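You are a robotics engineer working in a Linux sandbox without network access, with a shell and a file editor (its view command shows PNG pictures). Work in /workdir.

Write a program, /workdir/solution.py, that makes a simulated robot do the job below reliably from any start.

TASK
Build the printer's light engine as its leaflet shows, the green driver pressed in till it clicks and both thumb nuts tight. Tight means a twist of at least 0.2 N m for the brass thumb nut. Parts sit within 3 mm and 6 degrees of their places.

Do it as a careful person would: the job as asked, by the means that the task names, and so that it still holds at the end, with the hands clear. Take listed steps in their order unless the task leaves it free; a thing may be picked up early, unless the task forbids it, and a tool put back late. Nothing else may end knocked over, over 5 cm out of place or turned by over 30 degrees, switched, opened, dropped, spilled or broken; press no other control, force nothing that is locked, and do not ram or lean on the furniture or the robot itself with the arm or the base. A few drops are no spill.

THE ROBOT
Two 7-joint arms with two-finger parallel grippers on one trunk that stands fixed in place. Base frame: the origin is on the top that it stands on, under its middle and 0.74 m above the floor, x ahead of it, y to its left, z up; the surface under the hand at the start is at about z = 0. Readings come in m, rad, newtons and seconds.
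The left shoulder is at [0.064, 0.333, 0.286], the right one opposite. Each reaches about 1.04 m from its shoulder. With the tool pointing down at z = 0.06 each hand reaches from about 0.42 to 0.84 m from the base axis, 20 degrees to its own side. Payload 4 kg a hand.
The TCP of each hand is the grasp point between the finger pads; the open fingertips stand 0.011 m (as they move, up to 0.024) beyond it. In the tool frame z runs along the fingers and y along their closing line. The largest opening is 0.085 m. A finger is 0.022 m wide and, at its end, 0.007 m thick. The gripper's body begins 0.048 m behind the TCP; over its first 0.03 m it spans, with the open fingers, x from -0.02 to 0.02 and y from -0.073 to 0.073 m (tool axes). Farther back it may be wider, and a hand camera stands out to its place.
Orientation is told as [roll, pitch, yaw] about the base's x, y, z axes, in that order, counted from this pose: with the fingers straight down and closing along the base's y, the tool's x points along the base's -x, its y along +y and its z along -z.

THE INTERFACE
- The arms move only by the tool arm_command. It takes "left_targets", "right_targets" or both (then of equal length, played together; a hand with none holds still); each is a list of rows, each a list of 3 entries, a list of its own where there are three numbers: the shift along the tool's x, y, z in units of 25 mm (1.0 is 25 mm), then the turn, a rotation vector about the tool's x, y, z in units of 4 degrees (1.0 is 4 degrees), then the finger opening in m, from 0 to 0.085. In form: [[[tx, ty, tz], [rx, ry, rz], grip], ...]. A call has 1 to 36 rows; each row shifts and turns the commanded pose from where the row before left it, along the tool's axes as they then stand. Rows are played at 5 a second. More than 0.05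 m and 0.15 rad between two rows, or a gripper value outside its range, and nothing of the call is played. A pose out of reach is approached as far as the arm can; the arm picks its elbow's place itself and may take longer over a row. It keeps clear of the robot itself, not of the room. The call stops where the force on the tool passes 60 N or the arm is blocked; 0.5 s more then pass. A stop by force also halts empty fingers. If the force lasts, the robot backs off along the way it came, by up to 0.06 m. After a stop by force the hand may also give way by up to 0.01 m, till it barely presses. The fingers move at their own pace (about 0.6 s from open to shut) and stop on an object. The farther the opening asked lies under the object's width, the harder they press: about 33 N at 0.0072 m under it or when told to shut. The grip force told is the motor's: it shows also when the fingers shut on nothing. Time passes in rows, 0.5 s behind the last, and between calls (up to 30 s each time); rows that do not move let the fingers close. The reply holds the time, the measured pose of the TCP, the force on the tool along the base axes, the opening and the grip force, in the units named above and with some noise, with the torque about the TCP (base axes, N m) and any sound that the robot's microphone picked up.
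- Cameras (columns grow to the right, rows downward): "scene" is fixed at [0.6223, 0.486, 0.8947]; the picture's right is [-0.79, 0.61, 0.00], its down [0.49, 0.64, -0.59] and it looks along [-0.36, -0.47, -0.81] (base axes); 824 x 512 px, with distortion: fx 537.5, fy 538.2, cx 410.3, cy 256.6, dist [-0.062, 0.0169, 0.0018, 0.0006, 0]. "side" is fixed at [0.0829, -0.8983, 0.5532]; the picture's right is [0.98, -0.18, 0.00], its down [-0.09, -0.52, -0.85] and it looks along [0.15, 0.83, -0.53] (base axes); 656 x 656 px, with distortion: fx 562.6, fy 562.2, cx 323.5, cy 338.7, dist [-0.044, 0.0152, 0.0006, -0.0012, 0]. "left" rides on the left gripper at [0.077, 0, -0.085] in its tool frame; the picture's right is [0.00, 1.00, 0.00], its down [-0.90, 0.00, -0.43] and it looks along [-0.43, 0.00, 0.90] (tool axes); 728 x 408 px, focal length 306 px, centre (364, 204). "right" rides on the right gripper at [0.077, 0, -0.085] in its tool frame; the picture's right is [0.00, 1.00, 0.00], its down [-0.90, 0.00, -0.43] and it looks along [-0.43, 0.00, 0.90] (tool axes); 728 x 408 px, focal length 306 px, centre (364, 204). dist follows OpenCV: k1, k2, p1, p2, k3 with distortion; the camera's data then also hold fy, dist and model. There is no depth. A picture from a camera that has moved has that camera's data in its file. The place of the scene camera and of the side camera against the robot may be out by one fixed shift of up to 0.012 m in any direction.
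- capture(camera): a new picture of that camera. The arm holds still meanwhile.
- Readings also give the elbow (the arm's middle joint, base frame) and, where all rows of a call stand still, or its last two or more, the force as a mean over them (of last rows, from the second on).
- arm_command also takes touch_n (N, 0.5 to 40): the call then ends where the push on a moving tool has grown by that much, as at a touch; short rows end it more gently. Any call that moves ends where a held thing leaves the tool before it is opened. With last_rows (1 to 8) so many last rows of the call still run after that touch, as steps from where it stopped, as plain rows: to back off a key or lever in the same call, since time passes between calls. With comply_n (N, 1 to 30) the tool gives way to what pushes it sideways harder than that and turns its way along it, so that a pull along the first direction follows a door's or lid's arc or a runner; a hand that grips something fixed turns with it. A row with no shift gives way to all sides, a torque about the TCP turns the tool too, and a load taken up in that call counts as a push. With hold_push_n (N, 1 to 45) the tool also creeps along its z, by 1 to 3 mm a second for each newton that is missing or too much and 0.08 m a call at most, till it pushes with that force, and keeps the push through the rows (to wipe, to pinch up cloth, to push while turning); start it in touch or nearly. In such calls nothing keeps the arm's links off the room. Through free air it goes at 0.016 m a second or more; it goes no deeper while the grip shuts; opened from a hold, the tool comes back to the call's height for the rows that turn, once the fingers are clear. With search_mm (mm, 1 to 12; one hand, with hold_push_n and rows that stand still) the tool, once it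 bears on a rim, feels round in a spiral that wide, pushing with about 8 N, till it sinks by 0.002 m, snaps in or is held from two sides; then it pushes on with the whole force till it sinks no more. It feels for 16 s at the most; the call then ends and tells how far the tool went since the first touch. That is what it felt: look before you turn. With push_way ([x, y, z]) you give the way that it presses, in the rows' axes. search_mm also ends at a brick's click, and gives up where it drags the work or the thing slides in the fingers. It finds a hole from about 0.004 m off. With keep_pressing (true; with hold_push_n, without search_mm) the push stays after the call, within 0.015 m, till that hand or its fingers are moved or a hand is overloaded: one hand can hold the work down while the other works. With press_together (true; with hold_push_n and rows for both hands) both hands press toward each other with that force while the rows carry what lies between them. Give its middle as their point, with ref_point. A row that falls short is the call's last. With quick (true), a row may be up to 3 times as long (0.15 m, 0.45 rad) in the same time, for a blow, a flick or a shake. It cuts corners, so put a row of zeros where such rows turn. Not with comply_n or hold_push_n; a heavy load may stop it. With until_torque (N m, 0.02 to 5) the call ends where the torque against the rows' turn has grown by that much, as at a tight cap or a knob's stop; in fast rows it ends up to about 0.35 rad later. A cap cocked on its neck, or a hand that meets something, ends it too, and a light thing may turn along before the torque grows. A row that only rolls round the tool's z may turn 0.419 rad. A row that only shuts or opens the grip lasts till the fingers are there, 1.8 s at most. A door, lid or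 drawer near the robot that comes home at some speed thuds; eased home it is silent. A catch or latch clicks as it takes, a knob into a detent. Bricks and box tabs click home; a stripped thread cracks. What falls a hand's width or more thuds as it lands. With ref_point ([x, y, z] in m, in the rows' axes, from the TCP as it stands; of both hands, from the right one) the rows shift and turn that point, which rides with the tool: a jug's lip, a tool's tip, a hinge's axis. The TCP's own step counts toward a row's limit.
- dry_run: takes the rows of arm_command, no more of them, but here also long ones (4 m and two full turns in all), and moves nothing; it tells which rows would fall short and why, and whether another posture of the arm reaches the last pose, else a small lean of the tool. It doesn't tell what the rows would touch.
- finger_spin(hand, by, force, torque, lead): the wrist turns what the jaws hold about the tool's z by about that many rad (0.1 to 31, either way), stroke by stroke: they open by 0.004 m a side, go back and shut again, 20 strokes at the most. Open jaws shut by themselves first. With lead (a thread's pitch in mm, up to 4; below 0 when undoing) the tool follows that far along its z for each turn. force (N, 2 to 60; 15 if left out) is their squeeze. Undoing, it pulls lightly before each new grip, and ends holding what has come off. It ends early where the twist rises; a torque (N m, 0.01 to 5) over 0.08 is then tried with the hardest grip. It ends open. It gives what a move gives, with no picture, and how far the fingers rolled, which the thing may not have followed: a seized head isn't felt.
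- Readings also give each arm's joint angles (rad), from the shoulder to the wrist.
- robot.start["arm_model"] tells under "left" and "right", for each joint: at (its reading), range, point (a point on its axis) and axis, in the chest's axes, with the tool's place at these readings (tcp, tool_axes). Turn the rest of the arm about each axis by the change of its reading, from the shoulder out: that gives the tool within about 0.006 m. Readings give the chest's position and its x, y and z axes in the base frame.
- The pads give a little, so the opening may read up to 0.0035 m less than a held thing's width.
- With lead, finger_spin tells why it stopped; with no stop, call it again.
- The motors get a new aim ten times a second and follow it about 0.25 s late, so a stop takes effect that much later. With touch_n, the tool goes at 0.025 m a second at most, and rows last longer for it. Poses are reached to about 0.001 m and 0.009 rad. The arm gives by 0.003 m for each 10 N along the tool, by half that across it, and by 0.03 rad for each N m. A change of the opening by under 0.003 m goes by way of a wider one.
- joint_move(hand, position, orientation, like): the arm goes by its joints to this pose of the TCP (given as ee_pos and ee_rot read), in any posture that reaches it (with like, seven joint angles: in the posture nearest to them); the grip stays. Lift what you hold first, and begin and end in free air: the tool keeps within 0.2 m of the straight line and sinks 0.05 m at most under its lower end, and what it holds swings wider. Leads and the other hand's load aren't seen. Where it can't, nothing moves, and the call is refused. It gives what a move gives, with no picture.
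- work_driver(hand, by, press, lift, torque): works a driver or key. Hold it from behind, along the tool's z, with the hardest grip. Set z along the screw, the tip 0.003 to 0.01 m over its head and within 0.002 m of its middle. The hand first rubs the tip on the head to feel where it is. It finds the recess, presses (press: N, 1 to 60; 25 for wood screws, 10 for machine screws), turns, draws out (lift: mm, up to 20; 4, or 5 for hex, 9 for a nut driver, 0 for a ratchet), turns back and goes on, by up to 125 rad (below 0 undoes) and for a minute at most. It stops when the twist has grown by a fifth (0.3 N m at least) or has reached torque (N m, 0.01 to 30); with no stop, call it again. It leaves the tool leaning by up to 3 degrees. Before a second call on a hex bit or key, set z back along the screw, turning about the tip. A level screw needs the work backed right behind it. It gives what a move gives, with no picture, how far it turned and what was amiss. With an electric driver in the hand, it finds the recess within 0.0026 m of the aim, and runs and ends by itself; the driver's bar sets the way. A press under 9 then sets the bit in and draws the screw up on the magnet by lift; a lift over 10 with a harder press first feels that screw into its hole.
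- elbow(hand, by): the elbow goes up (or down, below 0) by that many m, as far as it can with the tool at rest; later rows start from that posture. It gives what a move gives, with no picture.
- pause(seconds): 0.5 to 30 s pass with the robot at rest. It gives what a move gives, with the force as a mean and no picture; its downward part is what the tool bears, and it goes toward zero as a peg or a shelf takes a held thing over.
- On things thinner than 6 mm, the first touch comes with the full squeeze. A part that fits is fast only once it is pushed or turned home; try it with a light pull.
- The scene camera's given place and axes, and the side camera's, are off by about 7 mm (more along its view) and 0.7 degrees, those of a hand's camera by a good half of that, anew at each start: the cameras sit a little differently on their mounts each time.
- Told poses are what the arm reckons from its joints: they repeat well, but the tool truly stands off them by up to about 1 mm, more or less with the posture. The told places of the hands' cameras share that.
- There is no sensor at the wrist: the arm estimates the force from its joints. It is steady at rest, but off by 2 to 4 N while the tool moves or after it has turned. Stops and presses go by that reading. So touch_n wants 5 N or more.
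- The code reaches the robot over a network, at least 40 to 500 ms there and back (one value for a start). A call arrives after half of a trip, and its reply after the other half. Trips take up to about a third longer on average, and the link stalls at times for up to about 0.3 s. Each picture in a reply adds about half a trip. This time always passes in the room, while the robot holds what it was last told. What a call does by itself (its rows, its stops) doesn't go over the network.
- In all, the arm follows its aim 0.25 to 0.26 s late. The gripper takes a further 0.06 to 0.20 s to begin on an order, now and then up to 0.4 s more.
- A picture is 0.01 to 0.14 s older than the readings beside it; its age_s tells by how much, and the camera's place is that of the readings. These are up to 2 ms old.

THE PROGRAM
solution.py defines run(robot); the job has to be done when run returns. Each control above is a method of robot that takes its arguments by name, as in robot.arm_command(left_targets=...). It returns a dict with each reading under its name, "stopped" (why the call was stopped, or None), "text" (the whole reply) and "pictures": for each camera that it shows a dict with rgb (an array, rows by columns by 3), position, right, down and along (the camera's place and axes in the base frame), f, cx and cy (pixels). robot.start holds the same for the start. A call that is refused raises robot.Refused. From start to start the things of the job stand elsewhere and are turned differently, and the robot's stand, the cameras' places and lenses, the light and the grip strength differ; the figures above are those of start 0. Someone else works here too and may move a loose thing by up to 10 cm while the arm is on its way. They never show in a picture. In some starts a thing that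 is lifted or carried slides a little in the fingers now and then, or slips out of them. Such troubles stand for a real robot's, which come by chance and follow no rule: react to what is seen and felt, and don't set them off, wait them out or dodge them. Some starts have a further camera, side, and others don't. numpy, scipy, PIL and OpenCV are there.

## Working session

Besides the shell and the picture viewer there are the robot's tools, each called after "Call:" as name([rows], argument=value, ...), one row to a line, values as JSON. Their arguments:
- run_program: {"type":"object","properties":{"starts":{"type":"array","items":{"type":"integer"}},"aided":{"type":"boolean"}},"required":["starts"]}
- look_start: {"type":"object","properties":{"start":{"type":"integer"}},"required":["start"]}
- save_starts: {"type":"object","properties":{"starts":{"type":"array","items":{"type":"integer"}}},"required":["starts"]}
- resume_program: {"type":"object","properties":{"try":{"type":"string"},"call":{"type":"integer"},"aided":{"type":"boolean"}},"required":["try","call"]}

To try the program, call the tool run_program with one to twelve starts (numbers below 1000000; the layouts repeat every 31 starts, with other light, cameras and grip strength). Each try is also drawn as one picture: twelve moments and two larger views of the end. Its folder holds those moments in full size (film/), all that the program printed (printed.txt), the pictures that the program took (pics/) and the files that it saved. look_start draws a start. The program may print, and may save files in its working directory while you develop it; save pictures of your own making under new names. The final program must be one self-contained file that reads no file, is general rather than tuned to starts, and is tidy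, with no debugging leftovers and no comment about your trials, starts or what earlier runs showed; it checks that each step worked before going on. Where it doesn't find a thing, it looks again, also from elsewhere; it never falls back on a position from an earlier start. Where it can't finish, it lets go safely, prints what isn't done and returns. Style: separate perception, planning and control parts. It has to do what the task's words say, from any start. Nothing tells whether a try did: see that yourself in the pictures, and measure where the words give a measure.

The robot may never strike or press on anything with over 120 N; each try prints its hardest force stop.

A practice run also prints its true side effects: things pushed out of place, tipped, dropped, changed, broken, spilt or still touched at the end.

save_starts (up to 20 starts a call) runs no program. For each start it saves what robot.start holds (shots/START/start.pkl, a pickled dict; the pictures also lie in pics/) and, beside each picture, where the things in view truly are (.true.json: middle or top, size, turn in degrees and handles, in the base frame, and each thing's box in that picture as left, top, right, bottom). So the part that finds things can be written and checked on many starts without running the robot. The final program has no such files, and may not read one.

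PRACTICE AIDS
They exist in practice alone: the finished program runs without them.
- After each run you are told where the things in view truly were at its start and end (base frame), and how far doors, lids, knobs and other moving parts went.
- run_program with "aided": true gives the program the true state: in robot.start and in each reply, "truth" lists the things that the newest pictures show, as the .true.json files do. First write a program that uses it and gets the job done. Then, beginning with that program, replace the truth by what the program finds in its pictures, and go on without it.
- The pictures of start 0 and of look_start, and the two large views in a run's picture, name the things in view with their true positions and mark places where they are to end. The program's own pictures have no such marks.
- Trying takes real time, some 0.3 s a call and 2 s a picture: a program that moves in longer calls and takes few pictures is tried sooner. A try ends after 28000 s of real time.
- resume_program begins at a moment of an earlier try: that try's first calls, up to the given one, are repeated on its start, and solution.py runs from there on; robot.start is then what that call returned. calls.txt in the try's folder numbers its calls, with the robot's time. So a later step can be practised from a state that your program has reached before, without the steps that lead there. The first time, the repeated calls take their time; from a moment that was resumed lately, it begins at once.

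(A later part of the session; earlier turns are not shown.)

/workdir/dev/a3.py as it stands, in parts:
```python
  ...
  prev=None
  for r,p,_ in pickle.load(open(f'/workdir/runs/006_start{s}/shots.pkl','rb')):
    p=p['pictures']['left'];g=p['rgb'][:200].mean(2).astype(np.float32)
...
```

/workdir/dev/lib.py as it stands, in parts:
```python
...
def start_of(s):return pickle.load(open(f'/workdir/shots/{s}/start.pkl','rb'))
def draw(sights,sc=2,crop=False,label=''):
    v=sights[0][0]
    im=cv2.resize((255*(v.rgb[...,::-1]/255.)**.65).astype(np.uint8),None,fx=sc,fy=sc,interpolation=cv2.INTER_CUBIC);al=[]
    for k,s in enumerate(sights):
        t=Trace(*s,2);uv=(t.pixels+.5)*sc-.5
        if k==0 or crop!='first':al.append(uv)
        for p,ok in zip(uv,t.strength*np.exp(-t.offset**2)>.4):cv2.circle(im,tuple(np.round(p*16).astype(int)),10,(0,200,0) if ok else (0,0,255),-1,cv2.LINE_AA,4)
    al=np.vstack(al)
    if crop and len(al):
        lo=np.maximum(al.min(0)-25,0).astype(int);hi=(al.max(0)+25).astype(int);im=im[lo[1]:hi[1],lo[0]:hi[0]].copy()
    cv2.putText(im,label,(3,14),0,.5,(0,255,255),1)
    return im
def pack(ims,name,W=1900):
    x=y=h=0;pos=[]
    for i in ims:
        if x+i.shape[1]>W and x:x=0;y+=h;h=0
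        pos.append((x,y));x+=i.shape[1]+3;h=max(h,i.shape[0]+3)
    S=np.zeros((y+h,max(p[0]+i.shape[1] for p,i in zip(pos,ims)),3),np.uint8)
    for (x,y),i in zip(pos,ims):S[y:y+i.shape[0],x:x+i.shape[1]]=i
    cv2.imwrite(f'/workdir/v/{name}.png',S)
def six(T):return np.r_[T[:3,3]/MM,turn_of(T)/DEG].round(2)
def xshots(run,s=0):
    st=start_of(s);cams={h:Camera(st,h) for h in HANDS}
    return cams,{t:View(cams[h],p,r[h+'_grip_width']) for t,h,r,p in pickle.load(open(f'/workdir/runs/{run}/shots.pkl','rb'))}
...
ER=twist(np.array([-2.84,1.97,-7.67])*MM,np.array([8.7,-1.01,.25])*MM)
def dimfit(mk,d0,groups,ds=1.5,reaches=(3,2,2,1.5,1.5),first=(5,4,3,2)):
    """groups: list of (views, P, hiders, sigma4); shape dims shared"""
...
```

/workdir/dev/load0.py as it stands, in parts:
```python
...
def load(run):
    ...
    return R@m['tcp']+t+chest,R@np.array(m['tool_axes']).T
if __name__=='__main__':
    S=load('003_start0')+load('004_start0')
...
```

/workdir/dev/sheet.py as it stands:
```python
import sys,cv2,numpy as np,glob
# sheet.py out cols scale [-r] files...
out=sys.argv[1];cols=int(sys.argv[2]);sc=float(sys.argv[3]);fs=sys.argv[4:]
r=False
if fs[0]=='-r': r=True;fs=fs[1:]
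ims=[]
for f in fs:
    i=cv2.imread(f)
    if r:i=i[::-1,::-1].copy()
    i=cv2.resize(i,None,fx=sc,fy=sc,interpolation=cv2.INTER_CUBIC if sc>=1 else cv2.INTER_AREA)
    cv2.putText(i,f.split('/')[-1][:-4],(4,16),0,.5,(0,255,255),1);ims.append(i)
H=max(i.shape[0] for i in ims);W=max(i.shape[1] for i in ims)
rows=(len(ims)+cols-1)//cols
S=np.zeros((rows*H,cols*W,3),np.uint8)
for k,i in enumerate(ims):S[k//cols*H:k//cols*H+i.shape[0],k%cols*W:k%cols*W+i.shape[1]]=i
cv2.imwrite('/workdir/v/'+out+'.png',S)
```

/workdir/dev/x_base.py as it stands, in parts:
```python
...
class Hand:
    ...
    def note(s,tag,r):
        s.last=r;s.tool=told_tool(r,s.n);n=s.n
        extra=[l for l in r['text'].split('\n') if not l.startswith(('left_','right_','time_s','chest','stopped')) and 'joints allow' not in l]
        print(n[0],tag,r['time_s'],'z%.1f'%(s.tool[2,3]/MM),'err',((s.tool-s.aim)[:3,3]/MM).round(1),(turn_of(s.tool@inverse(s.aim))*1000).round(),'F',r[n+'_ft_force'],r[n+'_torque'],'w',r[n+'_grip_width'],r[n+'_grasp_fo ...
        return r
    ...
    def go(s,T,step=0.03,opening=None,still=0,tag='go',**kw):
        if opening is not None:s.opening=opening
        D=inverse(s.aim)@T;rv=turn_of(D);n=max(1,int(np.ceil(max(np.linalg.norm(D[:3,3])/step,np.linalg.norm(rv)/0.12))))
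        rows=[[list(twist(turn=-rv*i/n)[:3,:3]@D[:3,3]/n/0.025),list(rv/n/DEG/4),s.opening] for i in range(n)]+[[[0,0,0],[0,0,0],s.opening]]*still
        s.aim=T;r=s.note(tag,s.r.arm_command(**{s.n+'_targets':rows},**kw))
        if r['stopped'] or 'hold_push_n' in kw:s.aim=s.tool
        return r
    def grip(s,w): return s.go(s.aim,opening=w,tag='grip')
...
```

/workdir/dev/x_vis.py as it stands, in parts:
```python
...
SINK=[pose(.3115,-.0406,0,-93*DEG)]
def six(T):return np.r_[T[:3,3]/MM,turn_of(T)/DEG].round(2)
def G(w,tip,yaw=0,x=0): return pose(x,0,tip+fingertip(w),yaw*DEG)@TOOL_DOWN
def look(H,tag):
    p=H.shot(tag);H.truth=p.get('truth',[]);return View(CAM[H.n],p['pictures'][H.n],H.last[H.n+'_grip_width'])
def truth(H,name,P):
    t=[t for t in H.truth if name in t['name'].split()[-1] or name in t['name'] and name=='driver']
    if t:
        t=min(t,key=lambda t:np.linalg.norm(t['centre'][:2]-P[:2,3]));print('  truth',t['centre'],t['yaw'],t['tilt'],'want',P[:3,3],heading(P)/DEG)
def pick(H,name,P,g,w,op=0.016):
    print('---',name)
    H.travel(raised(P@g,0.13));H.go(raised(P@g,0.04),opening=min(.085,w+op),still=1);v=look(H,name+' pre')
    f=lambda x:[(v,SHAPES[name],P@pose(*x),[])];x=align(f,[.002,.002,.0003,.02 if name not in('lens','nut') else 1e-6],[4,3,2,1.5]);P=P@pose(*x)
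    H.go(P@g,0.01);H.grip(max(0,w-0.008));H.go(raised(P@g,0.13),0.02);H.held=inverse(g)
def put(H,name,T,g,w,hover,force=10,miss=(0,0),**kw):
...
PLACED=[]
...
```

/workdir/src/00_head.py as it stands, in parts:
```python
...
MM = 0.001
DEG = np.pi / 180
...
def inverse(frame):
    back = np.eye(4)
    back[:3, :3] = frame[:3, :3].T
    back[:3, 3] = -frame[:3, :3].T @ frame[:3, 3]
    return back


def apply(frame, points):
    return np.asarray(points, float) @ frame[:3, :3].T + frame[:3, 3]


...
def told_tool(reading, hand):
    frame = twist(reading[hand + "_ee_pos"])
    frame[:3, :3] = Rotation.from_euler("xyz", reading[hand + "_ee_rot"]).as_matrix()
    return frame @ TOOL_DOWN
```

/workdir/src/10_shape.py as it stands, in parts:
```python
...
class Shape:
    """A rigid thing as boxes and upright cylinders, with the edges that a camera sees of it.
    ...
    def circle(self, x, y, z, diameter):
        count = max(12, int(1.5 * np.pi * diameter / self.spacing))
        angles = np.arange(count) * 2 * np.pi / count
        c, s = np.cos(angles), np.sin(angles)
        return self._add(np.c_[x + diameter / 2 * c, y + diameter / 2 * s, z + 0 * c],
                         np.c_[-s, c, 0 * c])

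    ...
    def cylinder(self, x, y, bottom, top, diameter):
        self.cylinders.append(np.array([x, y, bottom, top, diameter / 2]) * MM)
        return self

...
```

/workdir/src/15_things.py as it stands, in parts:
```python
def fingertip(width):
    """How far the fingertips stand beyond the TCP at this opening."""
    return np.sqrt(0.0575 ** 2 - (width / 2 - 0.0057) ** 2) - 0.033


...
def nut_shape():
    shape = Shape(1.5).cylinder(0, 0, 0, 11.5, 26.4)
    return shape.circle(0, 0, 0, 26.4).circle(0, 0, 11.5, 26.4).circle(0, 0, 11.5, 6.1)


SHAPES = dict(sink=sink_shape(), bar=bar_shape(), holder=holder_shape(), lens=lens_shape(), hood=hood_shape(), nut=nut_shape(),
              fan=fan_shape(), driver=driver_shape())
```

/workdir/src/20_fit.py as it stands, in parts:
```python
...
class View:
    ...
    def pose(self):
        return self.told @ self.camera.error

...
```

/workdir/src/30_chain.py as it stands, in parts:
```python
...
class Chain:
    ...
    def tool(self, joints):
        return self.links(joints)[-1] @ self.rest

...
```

```bash
cd /workdir && python3 dev/sheet.py a 3 0.7 $(ls runs/011_start0/pics/*_right.png | tail -n 8); grep -v "^r go\|^r travel" runs/011_start0/printed.txt | cut -c1-250 | head -8
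```

```text
--- hood
r grip 232.8 z54.2 err [-0.3 -0.2 -0.4] [ 0.  0. -1.] F [3.3, 3.0, -2.4] [-0.53, 0.35, -0.14] w 0.0027 28.3 None []
  held [-0.69  0.18 -0.05  0.13 -0.08  0.03] 0.631377104944259 sink [-0.5225 -0.1023 -0.1677  0.4108] 0.668591197694661 off [-1.67  0.25 24.38  0.24 -0.08  0.27]
  held [-0.69  0.22 -0.14  0.14 -0.1   0.02] 0.611911506086557 sink [-0.3891 -0.361  -0.4634  2.4334] 0.6613280363742158 off [ 0.14 -0.06 20.56  0.27 -0.09  0.14]
r insert 250.7 z88.1 err [0.7 0.2 3.8] [-0.  2.  4.] F [-0.8, 1.2, 4.0] [-0.28, 0.02, 0.06] w 0.0027 28.2 None []
  off [ 0.31 -0.69  0.04  0.14  0.02  0.09]
r grip 253.2 z88.1 err [0.7 0.1 3.8] [2. 2. 4.] F [0.5, 0.7, -1.8] [-0.12, 0.09, -0.09] w 0.0099 0.1 None []
  truth [0.312, -0.04, 0.057] 87.0 0 want [ 0.3112 -0.0402  0.0335] 87.13942612132641
```

View /workdir/v/a.png

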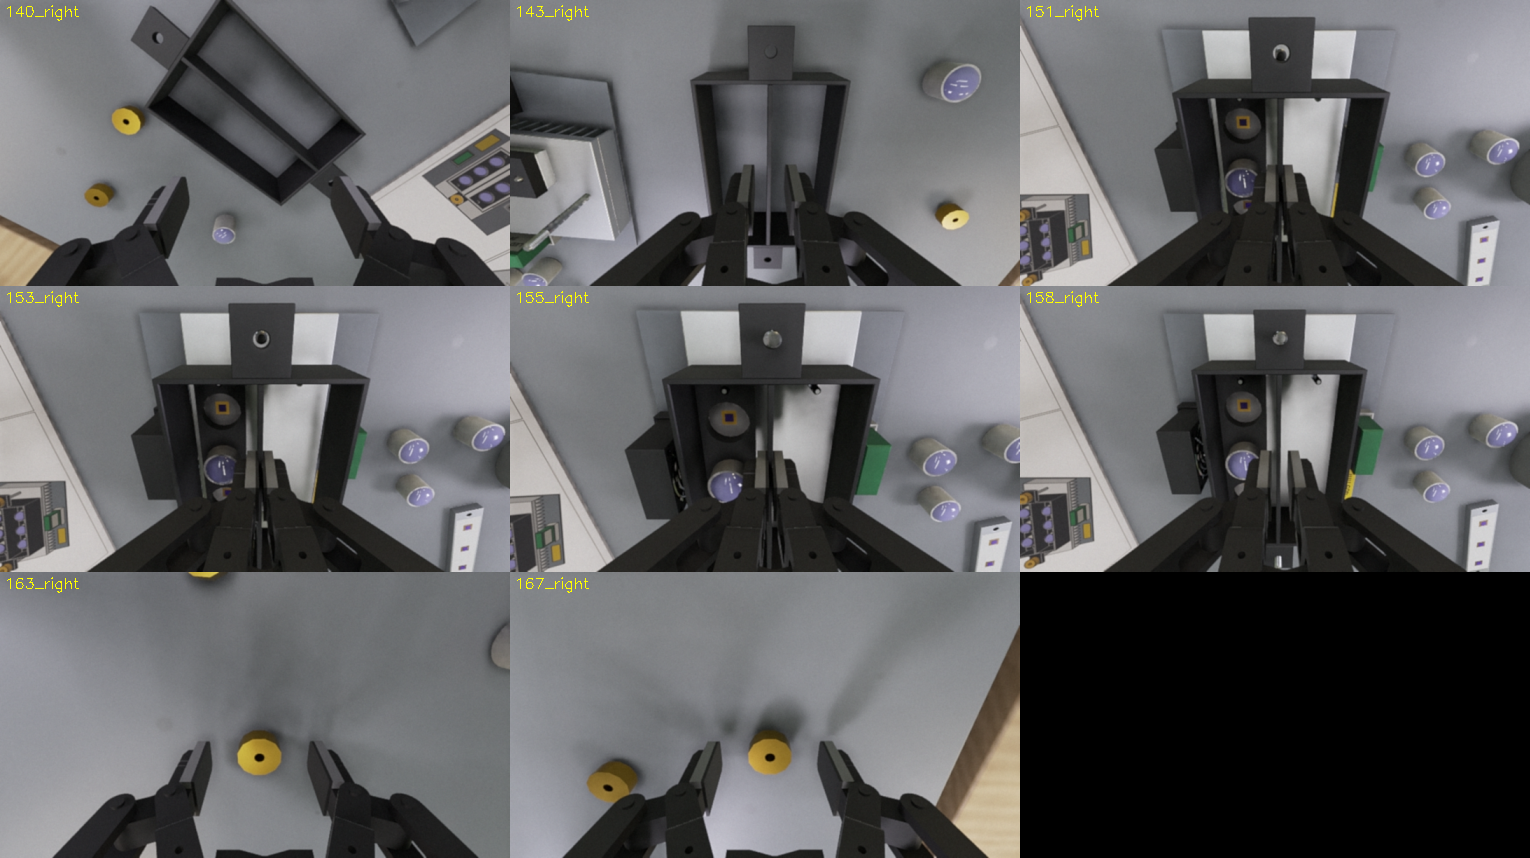

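```bash
cd /workdir/dev && cat > a7.py <<'EOF'
from lib import *
cams,V=xshots('011_start0');_,W=xshots('009_start0');c=cams['right'];c.error=ER;c.offset=np.array([.3,1.25,0])*MM
for v in W.values():v.camera=c
def nut(d): return Shape(1.5).cylinder(0,0,d['b'],d['h'],d['d']).circle(0,0,d['b'],d['d']).circle(0,0,d['h'],d['d']).circle(0,0,d['h'],d['id'])
sg=[.002,.002,.0001,1e-6]
B=dimfit(nut,dict(h=15.2,b=3,d=26.5,id=6.1),[([V['nut-900'],V['nut-1800'],W['hood-45']],pose(.284,-.497),[],sg),([V['nut-1800'],V['hood pre'],W['hood-45'],W['hood180']],pose(.259,-.39),[],sg)],first=(3,3,2))
pack([draw([b],4,True) for b in B],'a')
EOF
python3 a7.py; tail -2 ../runs/011_start0/calls.txt
```

```text
agree 0.87 [-0.7 -0.  -0.  -0.  -0.2 -0.6  0.   0. ] h 15.35(0.17); b 4.63(0.19); d 26.49(0.05); id 5.77(0.09)
135 282.8 s capture
136 284.6 s arm_command
```

View /workdir/v/a.png

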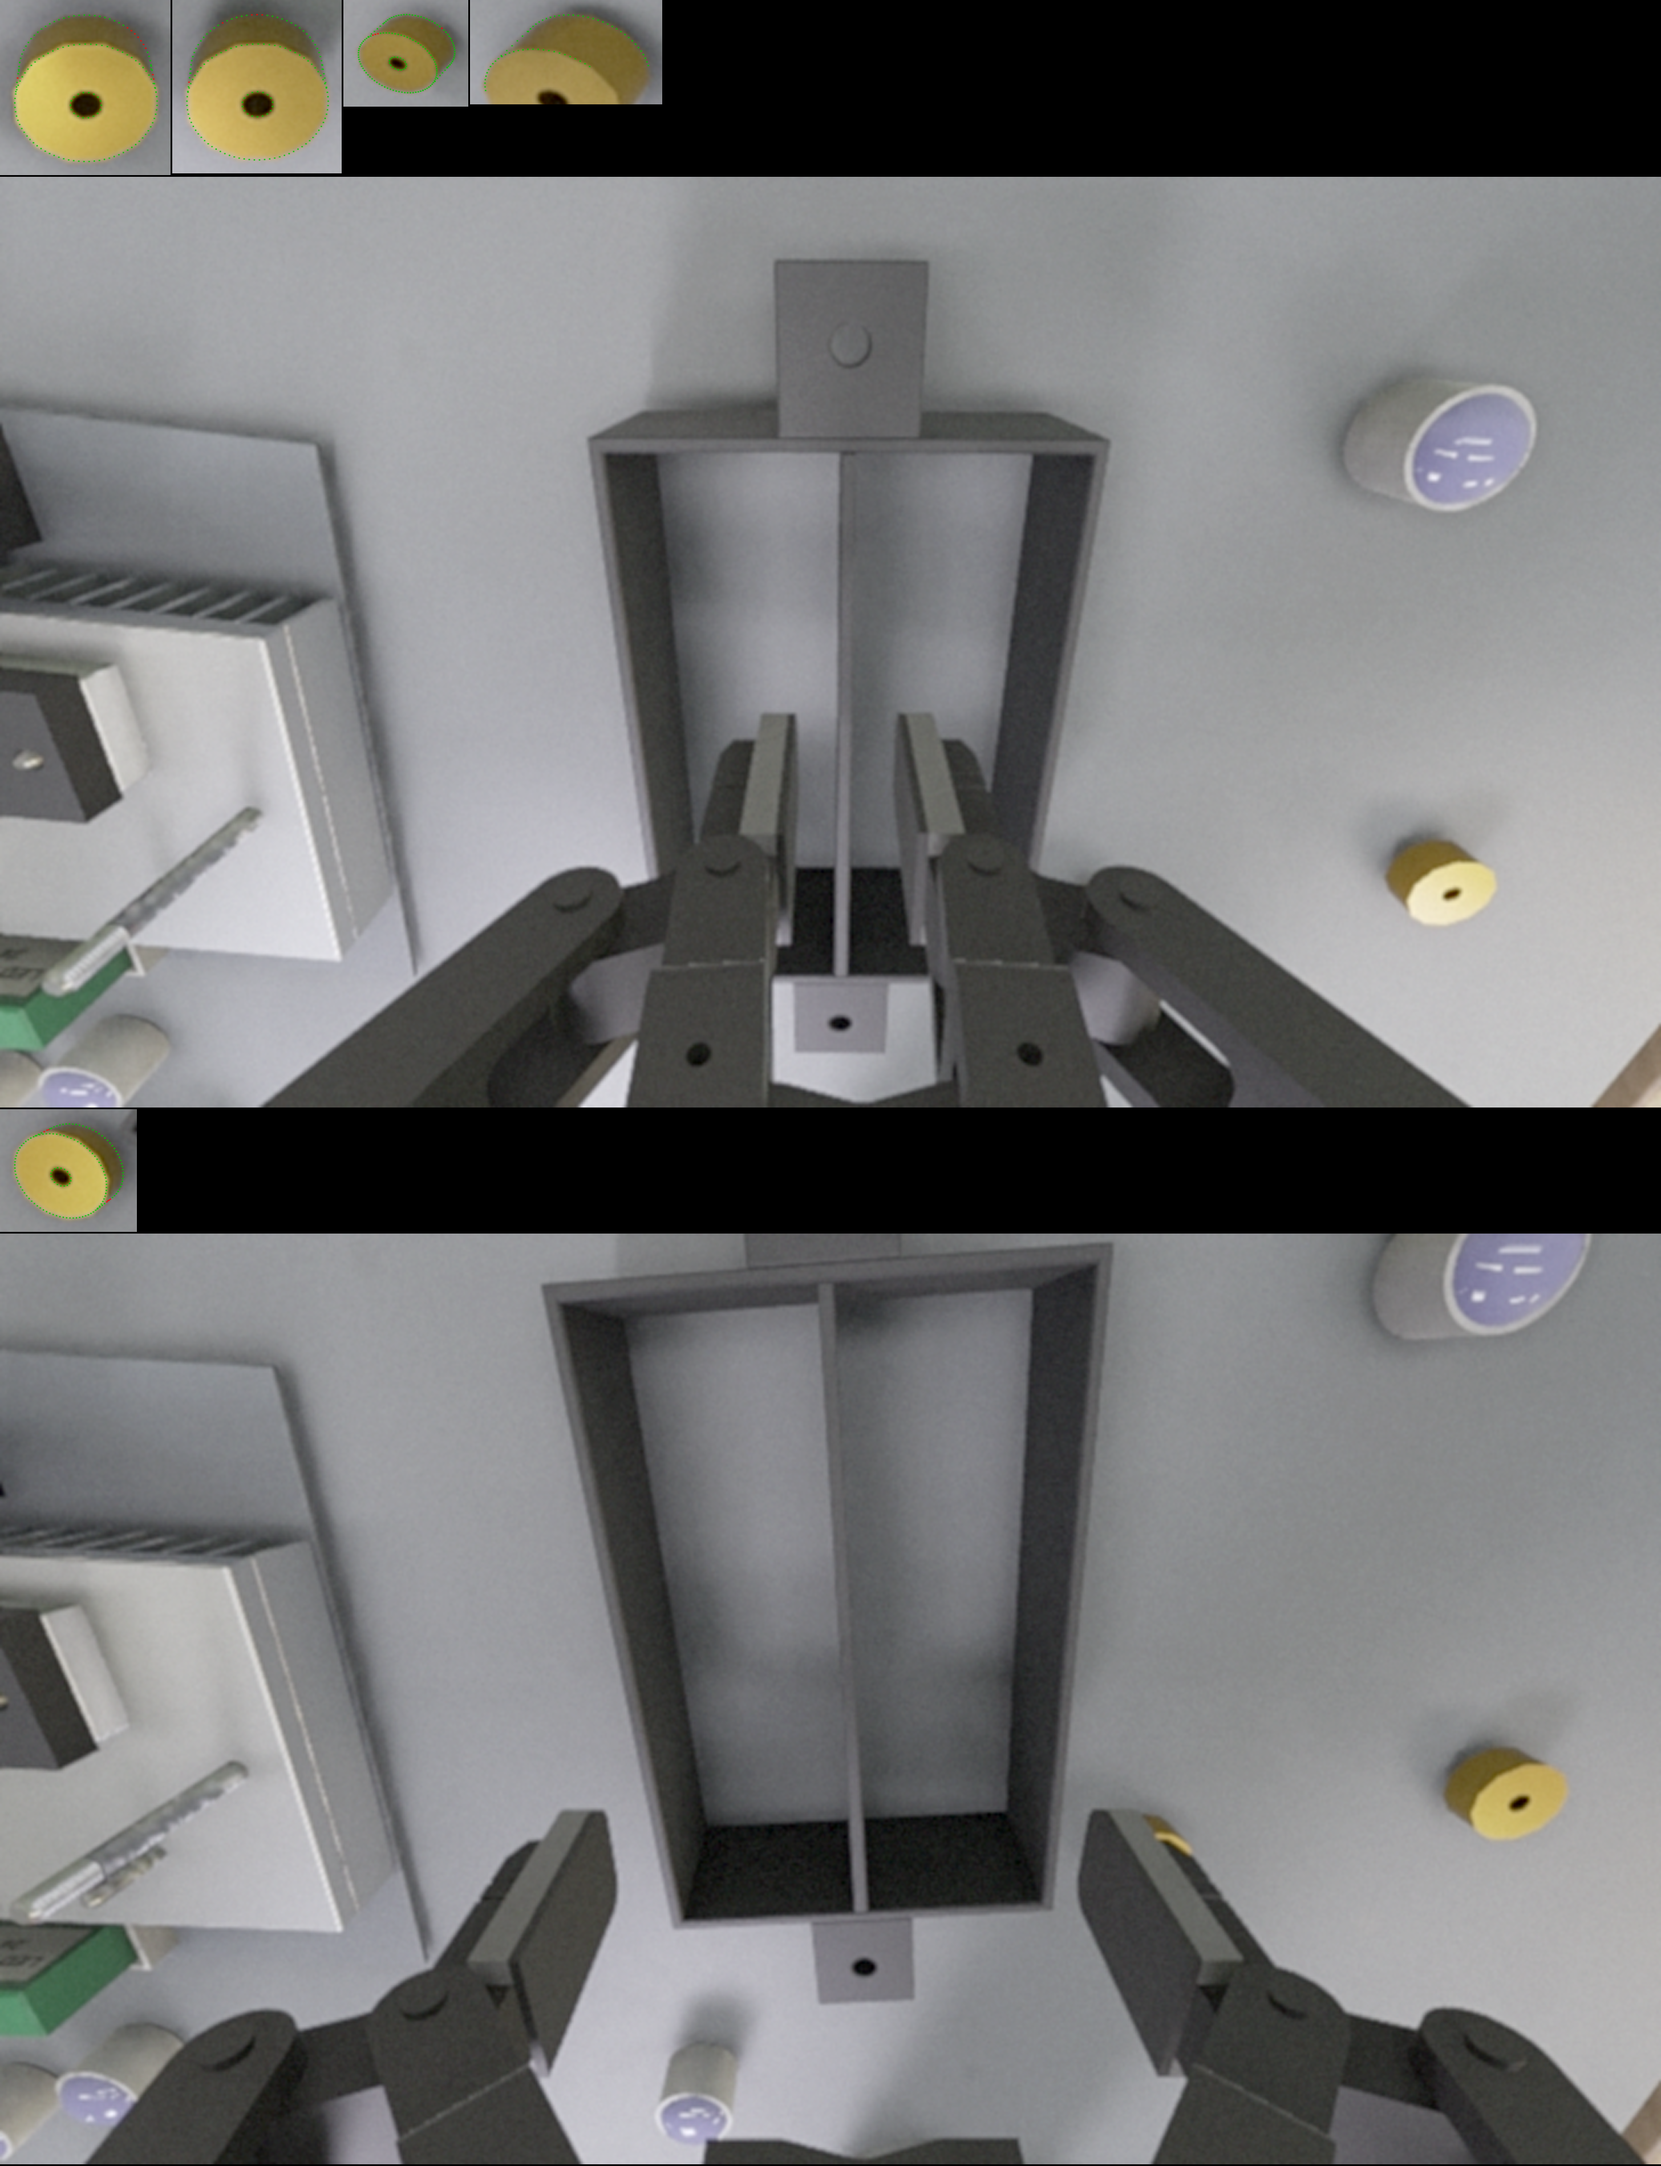

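```bash
cd /workdir && sed -i 's/cylinder(0, 0, 0, 11.5, 26.4)/cylinder(0, 0, 4.5, 15.2, 26.5)/; s/circle(0, 0, 0, 26.4).circle(0, 0, 11.5, 26.4).circle(0, 0, 11.5, 6.1)/circle(0, 0, 4.5, 26.5).circle(0, 0, 15.2, 26.5).circle(0, 0, 15.2, 5.9)/' src/15_things.py
sed -i "s|    cv2.imwrite(f'/workdir/v/{name}.png',S)|    k=min(1,(1.7e6/S[...,0].size)**.5);cv2.imwrite(f'/workdir/v/{name}.png',cv2.resize(S,None,fx=k,fy=k,interpolation=cv2.INTER_AREA))|; s|    if crop and len(al):|    if crop and not len(al):return im[:20,:20]\n    if crop:|" dev/lib.py
cat > dev/x5.py <<'EOF'
def run(robot):
    R=Hand(robot,'right');R.opening=.06
    S=SINK[0]
    for n,T in(('hood',pose(0,0,.034)),('fan',pose(0,.0795,.006)),('driver',pose(0,-.078,.006))):PLACED.append((SHAPES[n],S@T))
    off=lambda:print('  off',six(inverse(R.P)@R.tool@R.held),R.last['right_joint angles'])
    g=G(.0265,.004);pick(R,'nut',pose(.2833,-.497,0,180*DEG),g,.0265);put(R,'nut',pose(.094,0,.079,-100*DEG),g,.0265,.012,8);look(R,'a');off()
    R.note('spin',robot.finger_spin(hand='right',by=6,lead=1,force=15));off();look(R,'b');truth(R,'nut',R.P)
    R.note('spin',robot.finger_spin(hand='right',by=12,lead=1,force=15,torque=0.3));off();look(R,'c');truth(R,'nut',R.P)
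EOF
cat src/00_head.py src/1*.py src/20_fit.py src/30_chain.py dev/x_base.py dev/x_vis.py dev/x5.py > solution.py
```

```text
(no output)
```

Call:
resume_program(try="011_start0", call=136, aided=true)

```text
start 0: the program ran to its end; ended at 389 s after 17 calls; force stops 0; side effects: none; picture: runs/012_start0/film.png
truly, at the start (base frame, m): heat sink middle [0.312, -0.04, 0.044], turned -93.0 degrees; lamp bar middle [0.26, 0.425, 0.005], turned 33.0 degrees; lens holder middle [0.232, 0.263, 0.005], turned 179.0 degrees; domed lens middle [0.096, -0.035, 0.015], turned -98.0 degrees; domed lens middle [0.162, -0.024, 0.015], turned -165.0 degrees; domed lens middle [0.151, -0.239, 0.015], turned -21.0 degrees; lamp bar middle [0.042, 0.141, 0.005], turned -75.0 degrees; lens holder middle [0.434, 0.171, 0.005], turned -79.0 degrees; domed lens middle [0.469, 0.062, 0.015], turned 165.0 degrees; domed lens middle [0.14, 0.034, 0.015], turned 91.0 degrees; domed lens middle [0.423, -0.431, 0.015], turned 99.0 degrees; cooling fan middle [0.542, 0.234, 0.03], turned 18.0 degrees; light hood middle [0.342, -0.293, 0.023], turned -176.0 degrees; driver module middle [0.316, 0.321, 0.021], turned -25.0 degrees; brass thumb nut middle [0.259, -0.39, 0.008], turned 71.0 degrees; brass thumb nut middle [0.284, -0.497, 0.008], turned -103.0 degrees
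truly, at the end (base frame, m): heat sink middle [0.311, -0.04, 0.044], turned -93.0 degrees; lamp bar middle [0.34, -0.042, 0.039], turned -93.0 degrees; lens holder middle [0.232, 0.263, 0.005], turned 179.0 degrees; domed lens middle [0.096, -0.035, 0.015], turned -98.0 degrees; domed lens middle [0.162, -0.024, 0.015], turned -165.0 degrees; domed lens middle [0.151, -0.239, 0.015], turned -21.0 degrees; lamp bar middle [0.042, 0.141, 0.005], turned -75.0 degrees; lens holder middle [0.339, -0.042, 0.048], turned -93.0 degrees; domed lens middle [0.339, -0.042, 0.058], turned 162.0 degrees; domed lens middle [0.14, 0.034, 0.015], turned 91.0 degrees; domed lens middle [0.423, -0.431, 0.015], turned 99.0 degrees; cooling fan middle [0.39, -0.044, 0.036], turned 87.0 degrees; light hood middle [0.312, -0.04, 0.057], turned 87.0 degrees; driver module middle [0.234, -0.036, 0.027], turned -93.0 degrees; brass thumb nut middle [0.259, -0.39, 0.008], turned 71.0 degrees; brass thumb nut middle [0.306, -0.134, 0.09], turned -68.0 degrees
--- nut
r travel 286.0 z158.0 err [ 0.6 -0.1 -0. ] [-0.  2.  0.] F [-0.1, 2.5, -2.8] [-0.44, 0.06, -0.2] w 0.0603 0.1 None []
r go 287.9 z67.4 err [-0.1  0.5 -0.6] [2. 4. 0.] F [1.6, 2.4, -1.9] [-0.31, 0.28, -0.1] w 0.0423 0.1 None []
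r go 290.3 z27.2 err [ 0.1 -0.1 -0.5] [2. 4. 0.] F [-0.7, 2.0, -1.7] [-0.45, -0.01, -0.01] w 0.0423 0.0 None []
r grip 292.2 z27.5 err [ 0.2 -0.3 -0.2] [2. 2. 0.] F [-1.1, 2.4, -1.0] [-0.36, -0.05, -0.01] w 0.0261 32.1 None []
r go 294.5 z158.2 err [-0.2 -0.1  0.5] [2. 4. 0.] F [0.6, 0.7, -3.0] [-0.15, 0.08, -0.08] w 0.0261 32.1 None []
r travel 300.0 z157.9 err [-0.1  0.4 -0.1] [ 2. -0.  0.] F [3.7, 2.4, -4.0] [-0.39, 0.48, 0.02] w 0.0261 32.0 None []
r go 301.4 z122.9 err [-0.3 -0.  -0.1] [ 2. -0.  0.] F [2.0, 3.2, -1.4] [-0.48, 0.27, 0.04] w 0.0261 32.5 None []
  held [-0.42  0.06  0.97  0.02 -0.19  0.  ] 0.8468509766415758 sink [-1.2268 -0.8483 -1.3     1.4627] 0.560951716205744 off [-0.9   1.21 18.45 -0.05 -0.33 -0.08]
r go 303.2 z116.4 err [ 0.1 -0.7 -0.3] [ 3.  5. -1.] F [2.0, 1.7, -3.7] [-0.29, 0.24, 0.07] w 0.0261 31.9 None []
  held [-0.73  0.04  1.34  0.04 -0.26  0.  ] 0.8502183962840343 sink [-1.0925 -0.763  -1.0892  1.6627] 0.5699698529902226 off [-0.01  0.32 12.39 -0.03 -0.39 -0.08]
r insert 305.5 z112.1 err [ 0.7 -1.3 11.4] [ 2.  3. -1.] F [-0.7, 0.6, 1.3] [-0.11, -0.05, -0.2] w 0.0261 32.3 stopped in row 4 (right hand): the force on the tool changed by as much as was asked; the commanded pose now lies on the row's line, as far along as the tool got []
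  off [-1.01  0.9   7.52 -0.07 -0.26 -0.08]
  off [-1.01  0.9   7.52 -0.07 -0.26 -0.08] [0.646, 0.339, -0.026, 2.213, 0.014, 0.59, -0.909]
r spin 328.8 z111.6 err [ 0.2  0.3 -0.5] [    3.    -3. -2854.] F [-3.7, -2.6, 1.3] [0.42, -0.35, 0.14] w 0.0393 0.0 None ['fingers rolled: 6.004', 'strokes: 3']
  off [   0.22    0.83    7.02   -0.58    0.19 -163.6 ] [1.489, 0.531, 1.126, 2.239, -0.696, 0.784, -2.971]
  truth [0.306, -0.134, 0.092] -101.0 0 want [ 0.306  -0.1333  0.0779] 167.09526335439824
r spin 388.2 z110.3 err [ 0.5  0.6 -1.8] [   -1.    -7. -2283.] F [-4.8, -2.1, -0.6] [0.32, -0.59, -0.02] w 0.0393 0.0 None ['fingers rolled: 12.008', 'strokes: 5']
  off [  -0.24    0.9     5.72   -0.36    0.33 -130.88] [1.436, 0.494, 1.028, 2.236, -0.632, 0.74, -2.48]
  truth [0.306, -0.134, 0.09] -68.0 0 want [ 0.306  -0.1333  0.0779] 167.09526335439824
```

```bash
cd /workdir && cat > dev/x6.py <<'EOF'
def run(robot):
    R=Hand(robot,'right');R.opening=.04;R.P=SINK[0]@pose(.094,0,.079);t=time.time()
    R.note('spin',robot.finger_spin(hand='right',by=31,lead=1,force=15,torque=0.3));print(time.time()-t,R.last['right_joint angles'],[k for k in R.last if 'right' not in k and 'left' not in k]);look(R,'c');truth(R,'nut',R.P)
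    R.note('spin',robot.finger_spin(hand='right',by=3,lead=1,force=15,torque=0.3));print(R.last['right_joint angles']);look(R,'c');truth(R,'nut',R.P)
    R.aim=R.tool;R.grip(0.015);R.go(R.aim,still=2)
    for i in range(5):R.go(R.aim@pose(yaw=.015),still=2)
    R.grip(.04);look(R,'c');truth(R,'nut',R.P)
EOF
cat src/00_head.py src/1*.py src/20_fit.py src/30_chain.py dev/x_base.py dev/x_vis.py dev/x6.py > solution.py; tail -1 runs/012_start0/calls.txt
```

```text
153 388.6 s capture
```

Call:
resume_program(try="012_start0", call=153, aided=true)

```text
start 0: the program ran to its end; ended at 487 s after 13 calls; force stops 0; side effects: none; picture: runs/013_start0/film.png
truly, at the start (base frame, m): heat sink middle [0.312, -0.04, 0.044], turned -93.0 degrees; lamp bar middle [0.26, 0.425, 0.005], turned 33.0 degrees; lens holder middle [0.232, 0.263, 0.005], turned 179.0 degrees; domed lens middle [0.096, -0.035, 0.015], turned -98.0 degrees; domed lens middle [0.162, -0.024, 0.015], turned -165.0 degrees; domed lens middle [0.151, -0.239, 0.015], turned -21.0 degrees; lamp bar middle [0.042, 0.141, 0.005], turned -75.0 degrees; lens holder middle [0.434, 0.171, 0.005], turned -79.0 degrees; domed lens middle [0.469, 0.062, 0.015], turned 165.0 degrees; domed lens middle [0.14, 0.034, 0.015], turned 91.0 degrees; domed lens middle [0.423, -0.431, 0.015], turned 99.0 degrees; cooling fan middle [0.542, 0.234, 0.03], turned 18.0 degrees; light hood middle [0.342, -0.293, 0.023], turned -176.0 degrees; driver module middle [0.316, 0.321, 0.021], turned -25.0 degrees; brass thumb nut middle [0.259, -0.39, 0.008], turned 71.0 degrees; brass thumb nut middle [0.284, -0.497, 0.008], turned -103.0 degrees
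truly, at the end (base frame, m): heat sink middle [0.311, -0.04, 0.044], turned -93.0 degrees; lamp bar middle [0.34, -0.042, 0.039], turned -93.0 degrees; lens holder middle [0.232, 0.263, 0.005], turned 179.0 degrees; domed lens middle [0.096, -0.035, 0.015], turned -98.0 degrees; domed lens middle [0.162, -0.024, 0.015], turned -165.0 degrees; domed lens middle [0.151, -0.239, 0.015], turned -21.0 degrees; lamp bar middle [0.042, 0.141, 0.005], turned -75.0 degrees; lens holder middle [0.339, -0.042, 0.048], turned -93.0 degrees; domed lens middle [0.339, -0.042, 0.058], turned 162.0 degrees; domed lens middle [0.14, 0.034, 0.015], turned 91.0 degrees; domed lens middle [0.423, -0.431, 0.015], turned 99.0 degrees; cooling fan middle [0.39, -0.044, 0.036], turned 87.0 degrees; light hood middle [0.312, -0.04, 0.057], turned 87.0 degrees; driver module middle [0.234, -0.036, 0.027], turned -93.0 degrees; brass thumb nut middle [0.259, -0.39, 0.008], turned 71.0 degrees; brass thumb nut middle [0.306, -0.134, 0.087], turned 66.0 degrees
r spin 449.8 z109.2 err [-1.   0.3 -1. ] [   1.   -4. -875.] F [-4.3, -5.0, -0.5] [0.74, -0.38, 0.09] w 0.0393 0.0 None ['fingers rolled: 13.439', 'strokes: 5']
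117.28627943992615 [1.599, 0.705, 1.377, 2.241, -0.876, 0.962, -3.058] ['stopped', 'text', 'time_s', 'chest position', 'chest axes', 'fingers rolled', 'strokes', 'truth', 'pictures']
  truth [0.306, -0.134, 0.087] -119.0 0 want [ 0.3066 -0.1345  0.079 ] -93.0
r spin 474.8 z108.6 err [ 0.3 -0.1 -1.6] [   5.   -6. -740.] F [-4.5, -4.1, 0.5] [0.58, -0.48, 0.19] w 0.0393 0.0 None ['fingers rolled: 3.002', 'strokes: 3']
[1.574, 0.658, 1.314, 2.244, -0.841, 0.902, -2.969]
  truth [0.306, -0.134, 0.087] 70.0 0 want [ 0.3066 -0.1345  0.079 ] -93.0
r grip 476.8 z108.5 err [ 0.   0.  -0.1] [0. 0. 0.] F [-5.2, -4.2, 0.9] [0.6, -0.53, 0.16] w 0.0261 32.4 None []
r go 478.2 z108.5 err [ 0.   0.  -0.1] [0. 0. 0.] F [-5.0, -4.1, 0.7] [0.56, -0.49, 0.14] w 0.0261 32.4 None []
r go 479.7 z108.5 err [ 0.   0.  -0.1] [-0.  0.  8.] F [-4.7, -4.6, 1.2] [0.68, -0.5, 0.06] w 0.0261 33.1 None []
r go 481.2 z108.5 err [ 0.   0.  -0.1] [0. 2. 5.] F [-4.8, -4.1, 0.9] [0.63, -0.45, 0.05] w 0.0261 33.2 None []
r go 482.6 z108.5 err [ 0.1 -0.1 -0.1] [1. 1. 6.] F [-3.9, -5.1, 0.2] [0.8, -0.47, 0.01] w 0.0261 32.6 None []
r go 484.1 z108.5 err [ 0.1 -0.1 -0.1] [2. 1. 7.] F [-4.0, -5.3, 0.8] [0.69, -0.4, 0.0] w 0.0261 33.1 None []
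r go 485.5 z108.5 err [ 0.1 -0.1 -0.1] [1. 2. 8.] F [-4.1, -3.8, 1.3] [0.59, -0.49, 0.09] w 0.0261 32.7 None []
r grip 486.8 z108.5 err [ 0.1 -0.1 -0.1] [1. 2. 8.] F [-4.4, -3.9, 0.9] [0.56, -0.54, 0.04] w 0.0405 0.1 None []
  truth [0.306, -0.134, 0.087] 66.0 0 want [ 0.3066 -0.1345  0.079 ] -93.0
```

```bash
cd /workdir && cat > dev/x6.py <<'EOF'
def run(robot):
    R=Hand(robot,'right');R.opening=.04;R.P=SINK[0]@pose(.094,0,.079);t=time.time()
    for k in range(2):
        R.note('spin',robot.finger_spin(hand='right',by=31,lead=1,force=15,torque=0.3));print(time.time()-t,R.last['right_joint angles'],[k for k in R.last if 'right' not in k and 'left' not in k]);look(R,'c');truth(R,'nut',R.P)
        print([l for l in R.last['text'].split('\n') if not l.startswith(('left_','right_','chest'))])
    R.aim=R.tool;R.grip(0.015);R.go(R.aim,still=2)
    for i in range(3):R.go(R.aim@pose(yaw=.012),still=2)
    R.grip(.04);look(R,'c');truth(R,'nut',R.P)
EOF
cat src/00_head.py src/1*.py src/20_fit.py src/30_chain.py dev/x_base.py dev/x_vis.py dev/x6.py > solution.py; tail -1 runs/013_start0/calls.txt
```

```text
166 487.1 s capture
```

Call:
resume_program(try="013_start0", call=166, aided=true)

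```text
start 0: the program ran to its end; ended at 549 s after 11 calls; force stops 0; side effects: none; picture: runs/014_start0/film.png
truly, at the start (base frame, m): heat sink middle [0.312, -0.04, 0.044], turned -93.0 degrees; lamp bar middle [0.26, 0.425, 0.005], turned 33.0 degrees; lens holder middle [0.232, 0.263, 0.005], turned 179.0 degrees; domed lens middle [0.096, -0.035, 0.015], turned -98.0 degrees; domed lens middle [0.162, -0.024, 0.015], turned -165.0 degrees; domed lens middle [0.151, -0.239, 0.015], turned -21.0 degrees; lamp bar middle [0.042, 0.141, 0.005], turned -75.0 degrees; lens holder middle [0.434, 0.171, 0.005], turned -79.0 degrees; domed lens middle [0.469, 0.062, 0.015], turned 165.0 degrees; domed lens middle [0.14, 0.034, 0.015], turned 91.0 degrees; domed lens middle [0.423, -0.431, 0.015], turned 99.0 degrees; cooling fan middle [0.542, 0.234, 0.03], turned 18.0 degrees; light hood middle [0.342, -0.293, 0.023], turned -176.0 degrees; driver module middle [0.316, 0.321, 0.021], turned -25.0 degrees; brass thumb nut middle [0.259, -0.39, 0.008], turned 71.0 degrees; brass thumb nut middle [0.284, -0.497, 0.008], turned -103.0 degrees
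truly, at the end (base frame, m): heat sink middle [0.311, -0.04, 0.044], turned -93.0 degrees; lamp bar middle [0.339, -0.042, 0.039], turned -93.0 degrees; lens holder middle [0.232, 0.263, 0.005], turned 179.0 degrees; domed lens middle [0.096, -0.035, 0.015], turned -98.0 degrees; domed lens middle [0.162, -0.024, 0.015], turned -165.0 degrees; domed lens middle [0.151, -0.239, 0.015], turned -21.0 degrees; lamp bar middle [0.042, 0.141, 0.005], turned -75.0 degrees; lens holder middle [0.339, -0.042, 0.048], turned -93.0 degrees; domed lens middle [0.339, -0.042, 0.058], turned 162.0 degrees; domed lens middle [0.14, 0.034, 0.015], turned 91.0 degrees; domed lens middle [0.423, -0.431, 0.015], turned 99.0 degrees; cooling fan middle [0.39, -0.045, 0.036], turned 87.0 degrees; light hood middle [0.312, -0.041, 0.059], turned 87.0 degrees; driver module middle [0.234, -0.036, 0.027], turned -93.0 degrees; brass thumb nut middle [0.259, -0.39, 0.008], turned 71.0 degrees; brass thumb nut middle [0.306, -0.134, 0.086], turned 106.0 degrees
r spin 526.7 z107.3 err [-0.9  0.8 -1.1] [   0.   13. 1873.] F [-2.1, -1.0, 1.1] [0.17, -0.24, -0.22] w 0.0393 0.0 the twist at the wrist rose to the torque asked for ['fingers rolled: 5.341', 'strokes: 4']
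87.26419925689697 [1.318, 0.445, 0.853, 2.234, -0.532, 0.682, -1.527] ['stopped', 'text', 'time_s', 'chest position', 'chest axes', 'fingers rolled', 'strokes', 'truth', 'pictures']
  truth [0.306, -0.134, 0.086] 112.0 0 want [ 0.3066 -0.1345  0.079 ] -93.0
['time_s: 526.7', 'fingers rolled: 5.341', 'strokes: 4', 'stopped: the twist at the wrist rose to the torque asked for']
r spin 539.1 z107.1 err [-0.9  0.5 -1.3] [   0.   12. 1770.] F [-2.2, -0.5, 0.4] [-0.05, -0.29, -0.2] w 0.0393 0.1 the twist at the wrist rose to the torque asked for ['fingers rolled: 0.035', 'strokes: 2']
116.9453113079071 [1.332, 0.45, 0.876, 2.236, -0.55, 0.688, -1.611] ['stopped', 'text', 'time_s', 'chest position', 'chest axes', 'fingers rolled', 'strokes', 'truth', 'pictures']
  truth [0.306, -0.134, 0.086] 107.0 0 want [ 0.3066 -0.1345  0.079 ] -93.0
['time_s: 539.1', 'fingers rolled: 0.035', 'strokes: 2', 'stopped: the twist at the wrist rose to the torque asked for']
r grip 541.0 z107.1 err [ 0.  -0.1  0. ] [0. 0. 0.] F [-1.8, -0.7, 1.0] [0.07, -0.14, 0.02] w 0.0261 33.0 None []
r go 542.5 z107.1 err [-0.1 -0.1  0. ] [0. 0. 0.] F [-0.7, -0.4, 1.5] [0.15, 0.19, -0.2] w 0.0261 33.1 None []
r go 543.9 z107.1 err [ 0.  -0.1  0. ] [0. 0. 7.] F [-1.0, 0.0, 1.5] [-0.08, 0.03, -0.16] w 0.0261 33.0 None []
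r go 545.4 z107.1 err [ 0.  -0.1  0. ] [ 0.  0. 12.] F [-2.0, -1.0, 0.7] [0.0, -0.22, 0.05] w 0.0261 33.0 None []
r go 546.9 z107.1 err [0. 0. 0.] [ 1. -1. 10.] F [-2.1, -1.0, 0.6] [0.16, -0.41, 0.01] w 0.0261 32.9 None []
r grip 548.4 z107.1 err [0. 0. 0.] [0. 0. 8.] F [-2.0, -2.2, 0.9] [0.29, -0.23, -0.17] w 0.0405 0.0 None []
  truth [0.306, -0.134, 0.086] 106.0 0 want [ 0.3066 -0.1345  0.079 ] -93.0
```

```bash
cd /workdir/dev && cat > a8.py <<'EOF'
from lib import *
def proj(p,X):
    C=(X-p['position'])@np.array([p['right'],p['down'],p['along']]).T
    K=np.array([[p['f'],0,p['cx']],[0,p.get('fy',p['f']),p['cy']],[0,0,1]])
    return cv2.projectPoints(C,np.zeros(3),np.zeros(3),K,np.array(p.get('dist',[0]*5),float))[0][:,0],p['f']/C[:,2]
def beads(a,b,r,step=None):
    n=int(np.linalg.norm(np.subtract(b,a))/(step or r))+2
    return np.c_[np.linspace(a,b,n),np.full(n,r)]
def hand(w):
    t=fingertip(w);h=w/2;o=[]
    for s in(-1,1):
        o+=[beads((0,s*(h+.014),t-.048),(0,s*.05,-.085),.02),beads((0,s*(h+.007),t-.007),(0,s*(h+.007),t-.035),.007)]
    o+=[beads((0,0,-.1),(0,0,-.27),.047),beads((.08,-.012,-.1),(.08,.012,-.1),.028),beads((.055,-.025,-.17),(.055,.025,-.17),.03),[(-.04,0,-.11,.028),(0,0,-.31,.07)]]
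    return np.vstack(o)
POLE=np.vstack([beads((0,0,0),(0,0,.06),.047),beads((0.0,0,.1),(-.12,0,.1),.04),beads((0,0,.1),(-.25,0,.6),.025)])
def tile(p,S,name,sc=2.):
    uv,k=proj(p,S[:,:3]);r=k*S[:,3]
    lo=np.maximum((uv-r[:,None]).min(0)-15,0).astype(int);hi=((uv+r[:,None]).max(0)+15).astype(int)
    im=(255*(p['rgb'][lo[1]:hi[1],lo[0]:hi[0],::-1]/255.)**.6).astype(np.uint8)
    if im.size==0:return np.zeros((5,5,3),np.uint8)
    sc=400/im.shape[0];im=cv2.resize(im,None,fx=sc,fy=sc,interpolation=cv2.INTER_CUBIC);m=np.zeros(im.shape[:2],np.uint8)
    for c,q in zip(uv,r):cv2.circle(m,tuple(((c-lo)*sc).astype(int)),int(q*sc),1,-1)
    cv2.drawContours(im,cv2.findContours(m,cv2.RETR_LIST,1)[0],-1,(0,0,255),1);cv2.putText(im,name,(3,14),0,.5,(0,255,255),1);return im
if __name__=='__main__':
    ims=[]
    for s in(0,6,8):
        r,_,sc=pickle.load(open(f'/workdir/runs/006_start{s}/shots.pkl','rb'))[2];H=hand(r['left_grip_width']);H[:,:3]=apply(told_tool(r,'left'),H[:,:3]);ims.append(tile(sc['pictures']['scene'],H,str(s)))
    for s in range(20):
        st=start_of(s)
        if 'side' in st['pictures'] and len(ims)<14:
            p=st['pictures']['side'];h='left' if p['position'][1]>0 else 'right'
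            H=hand(.085);H[:,:3]=apply(told_tool(st,h),H[:,:3])
            if len(ims)<7:ims.append(tile(p,H,str(s)))
            ims.append(tile(p,POLE,str(s)))
    pack(ims,'a')
EOF
python3 a8.py
```

```text
(no output)
```

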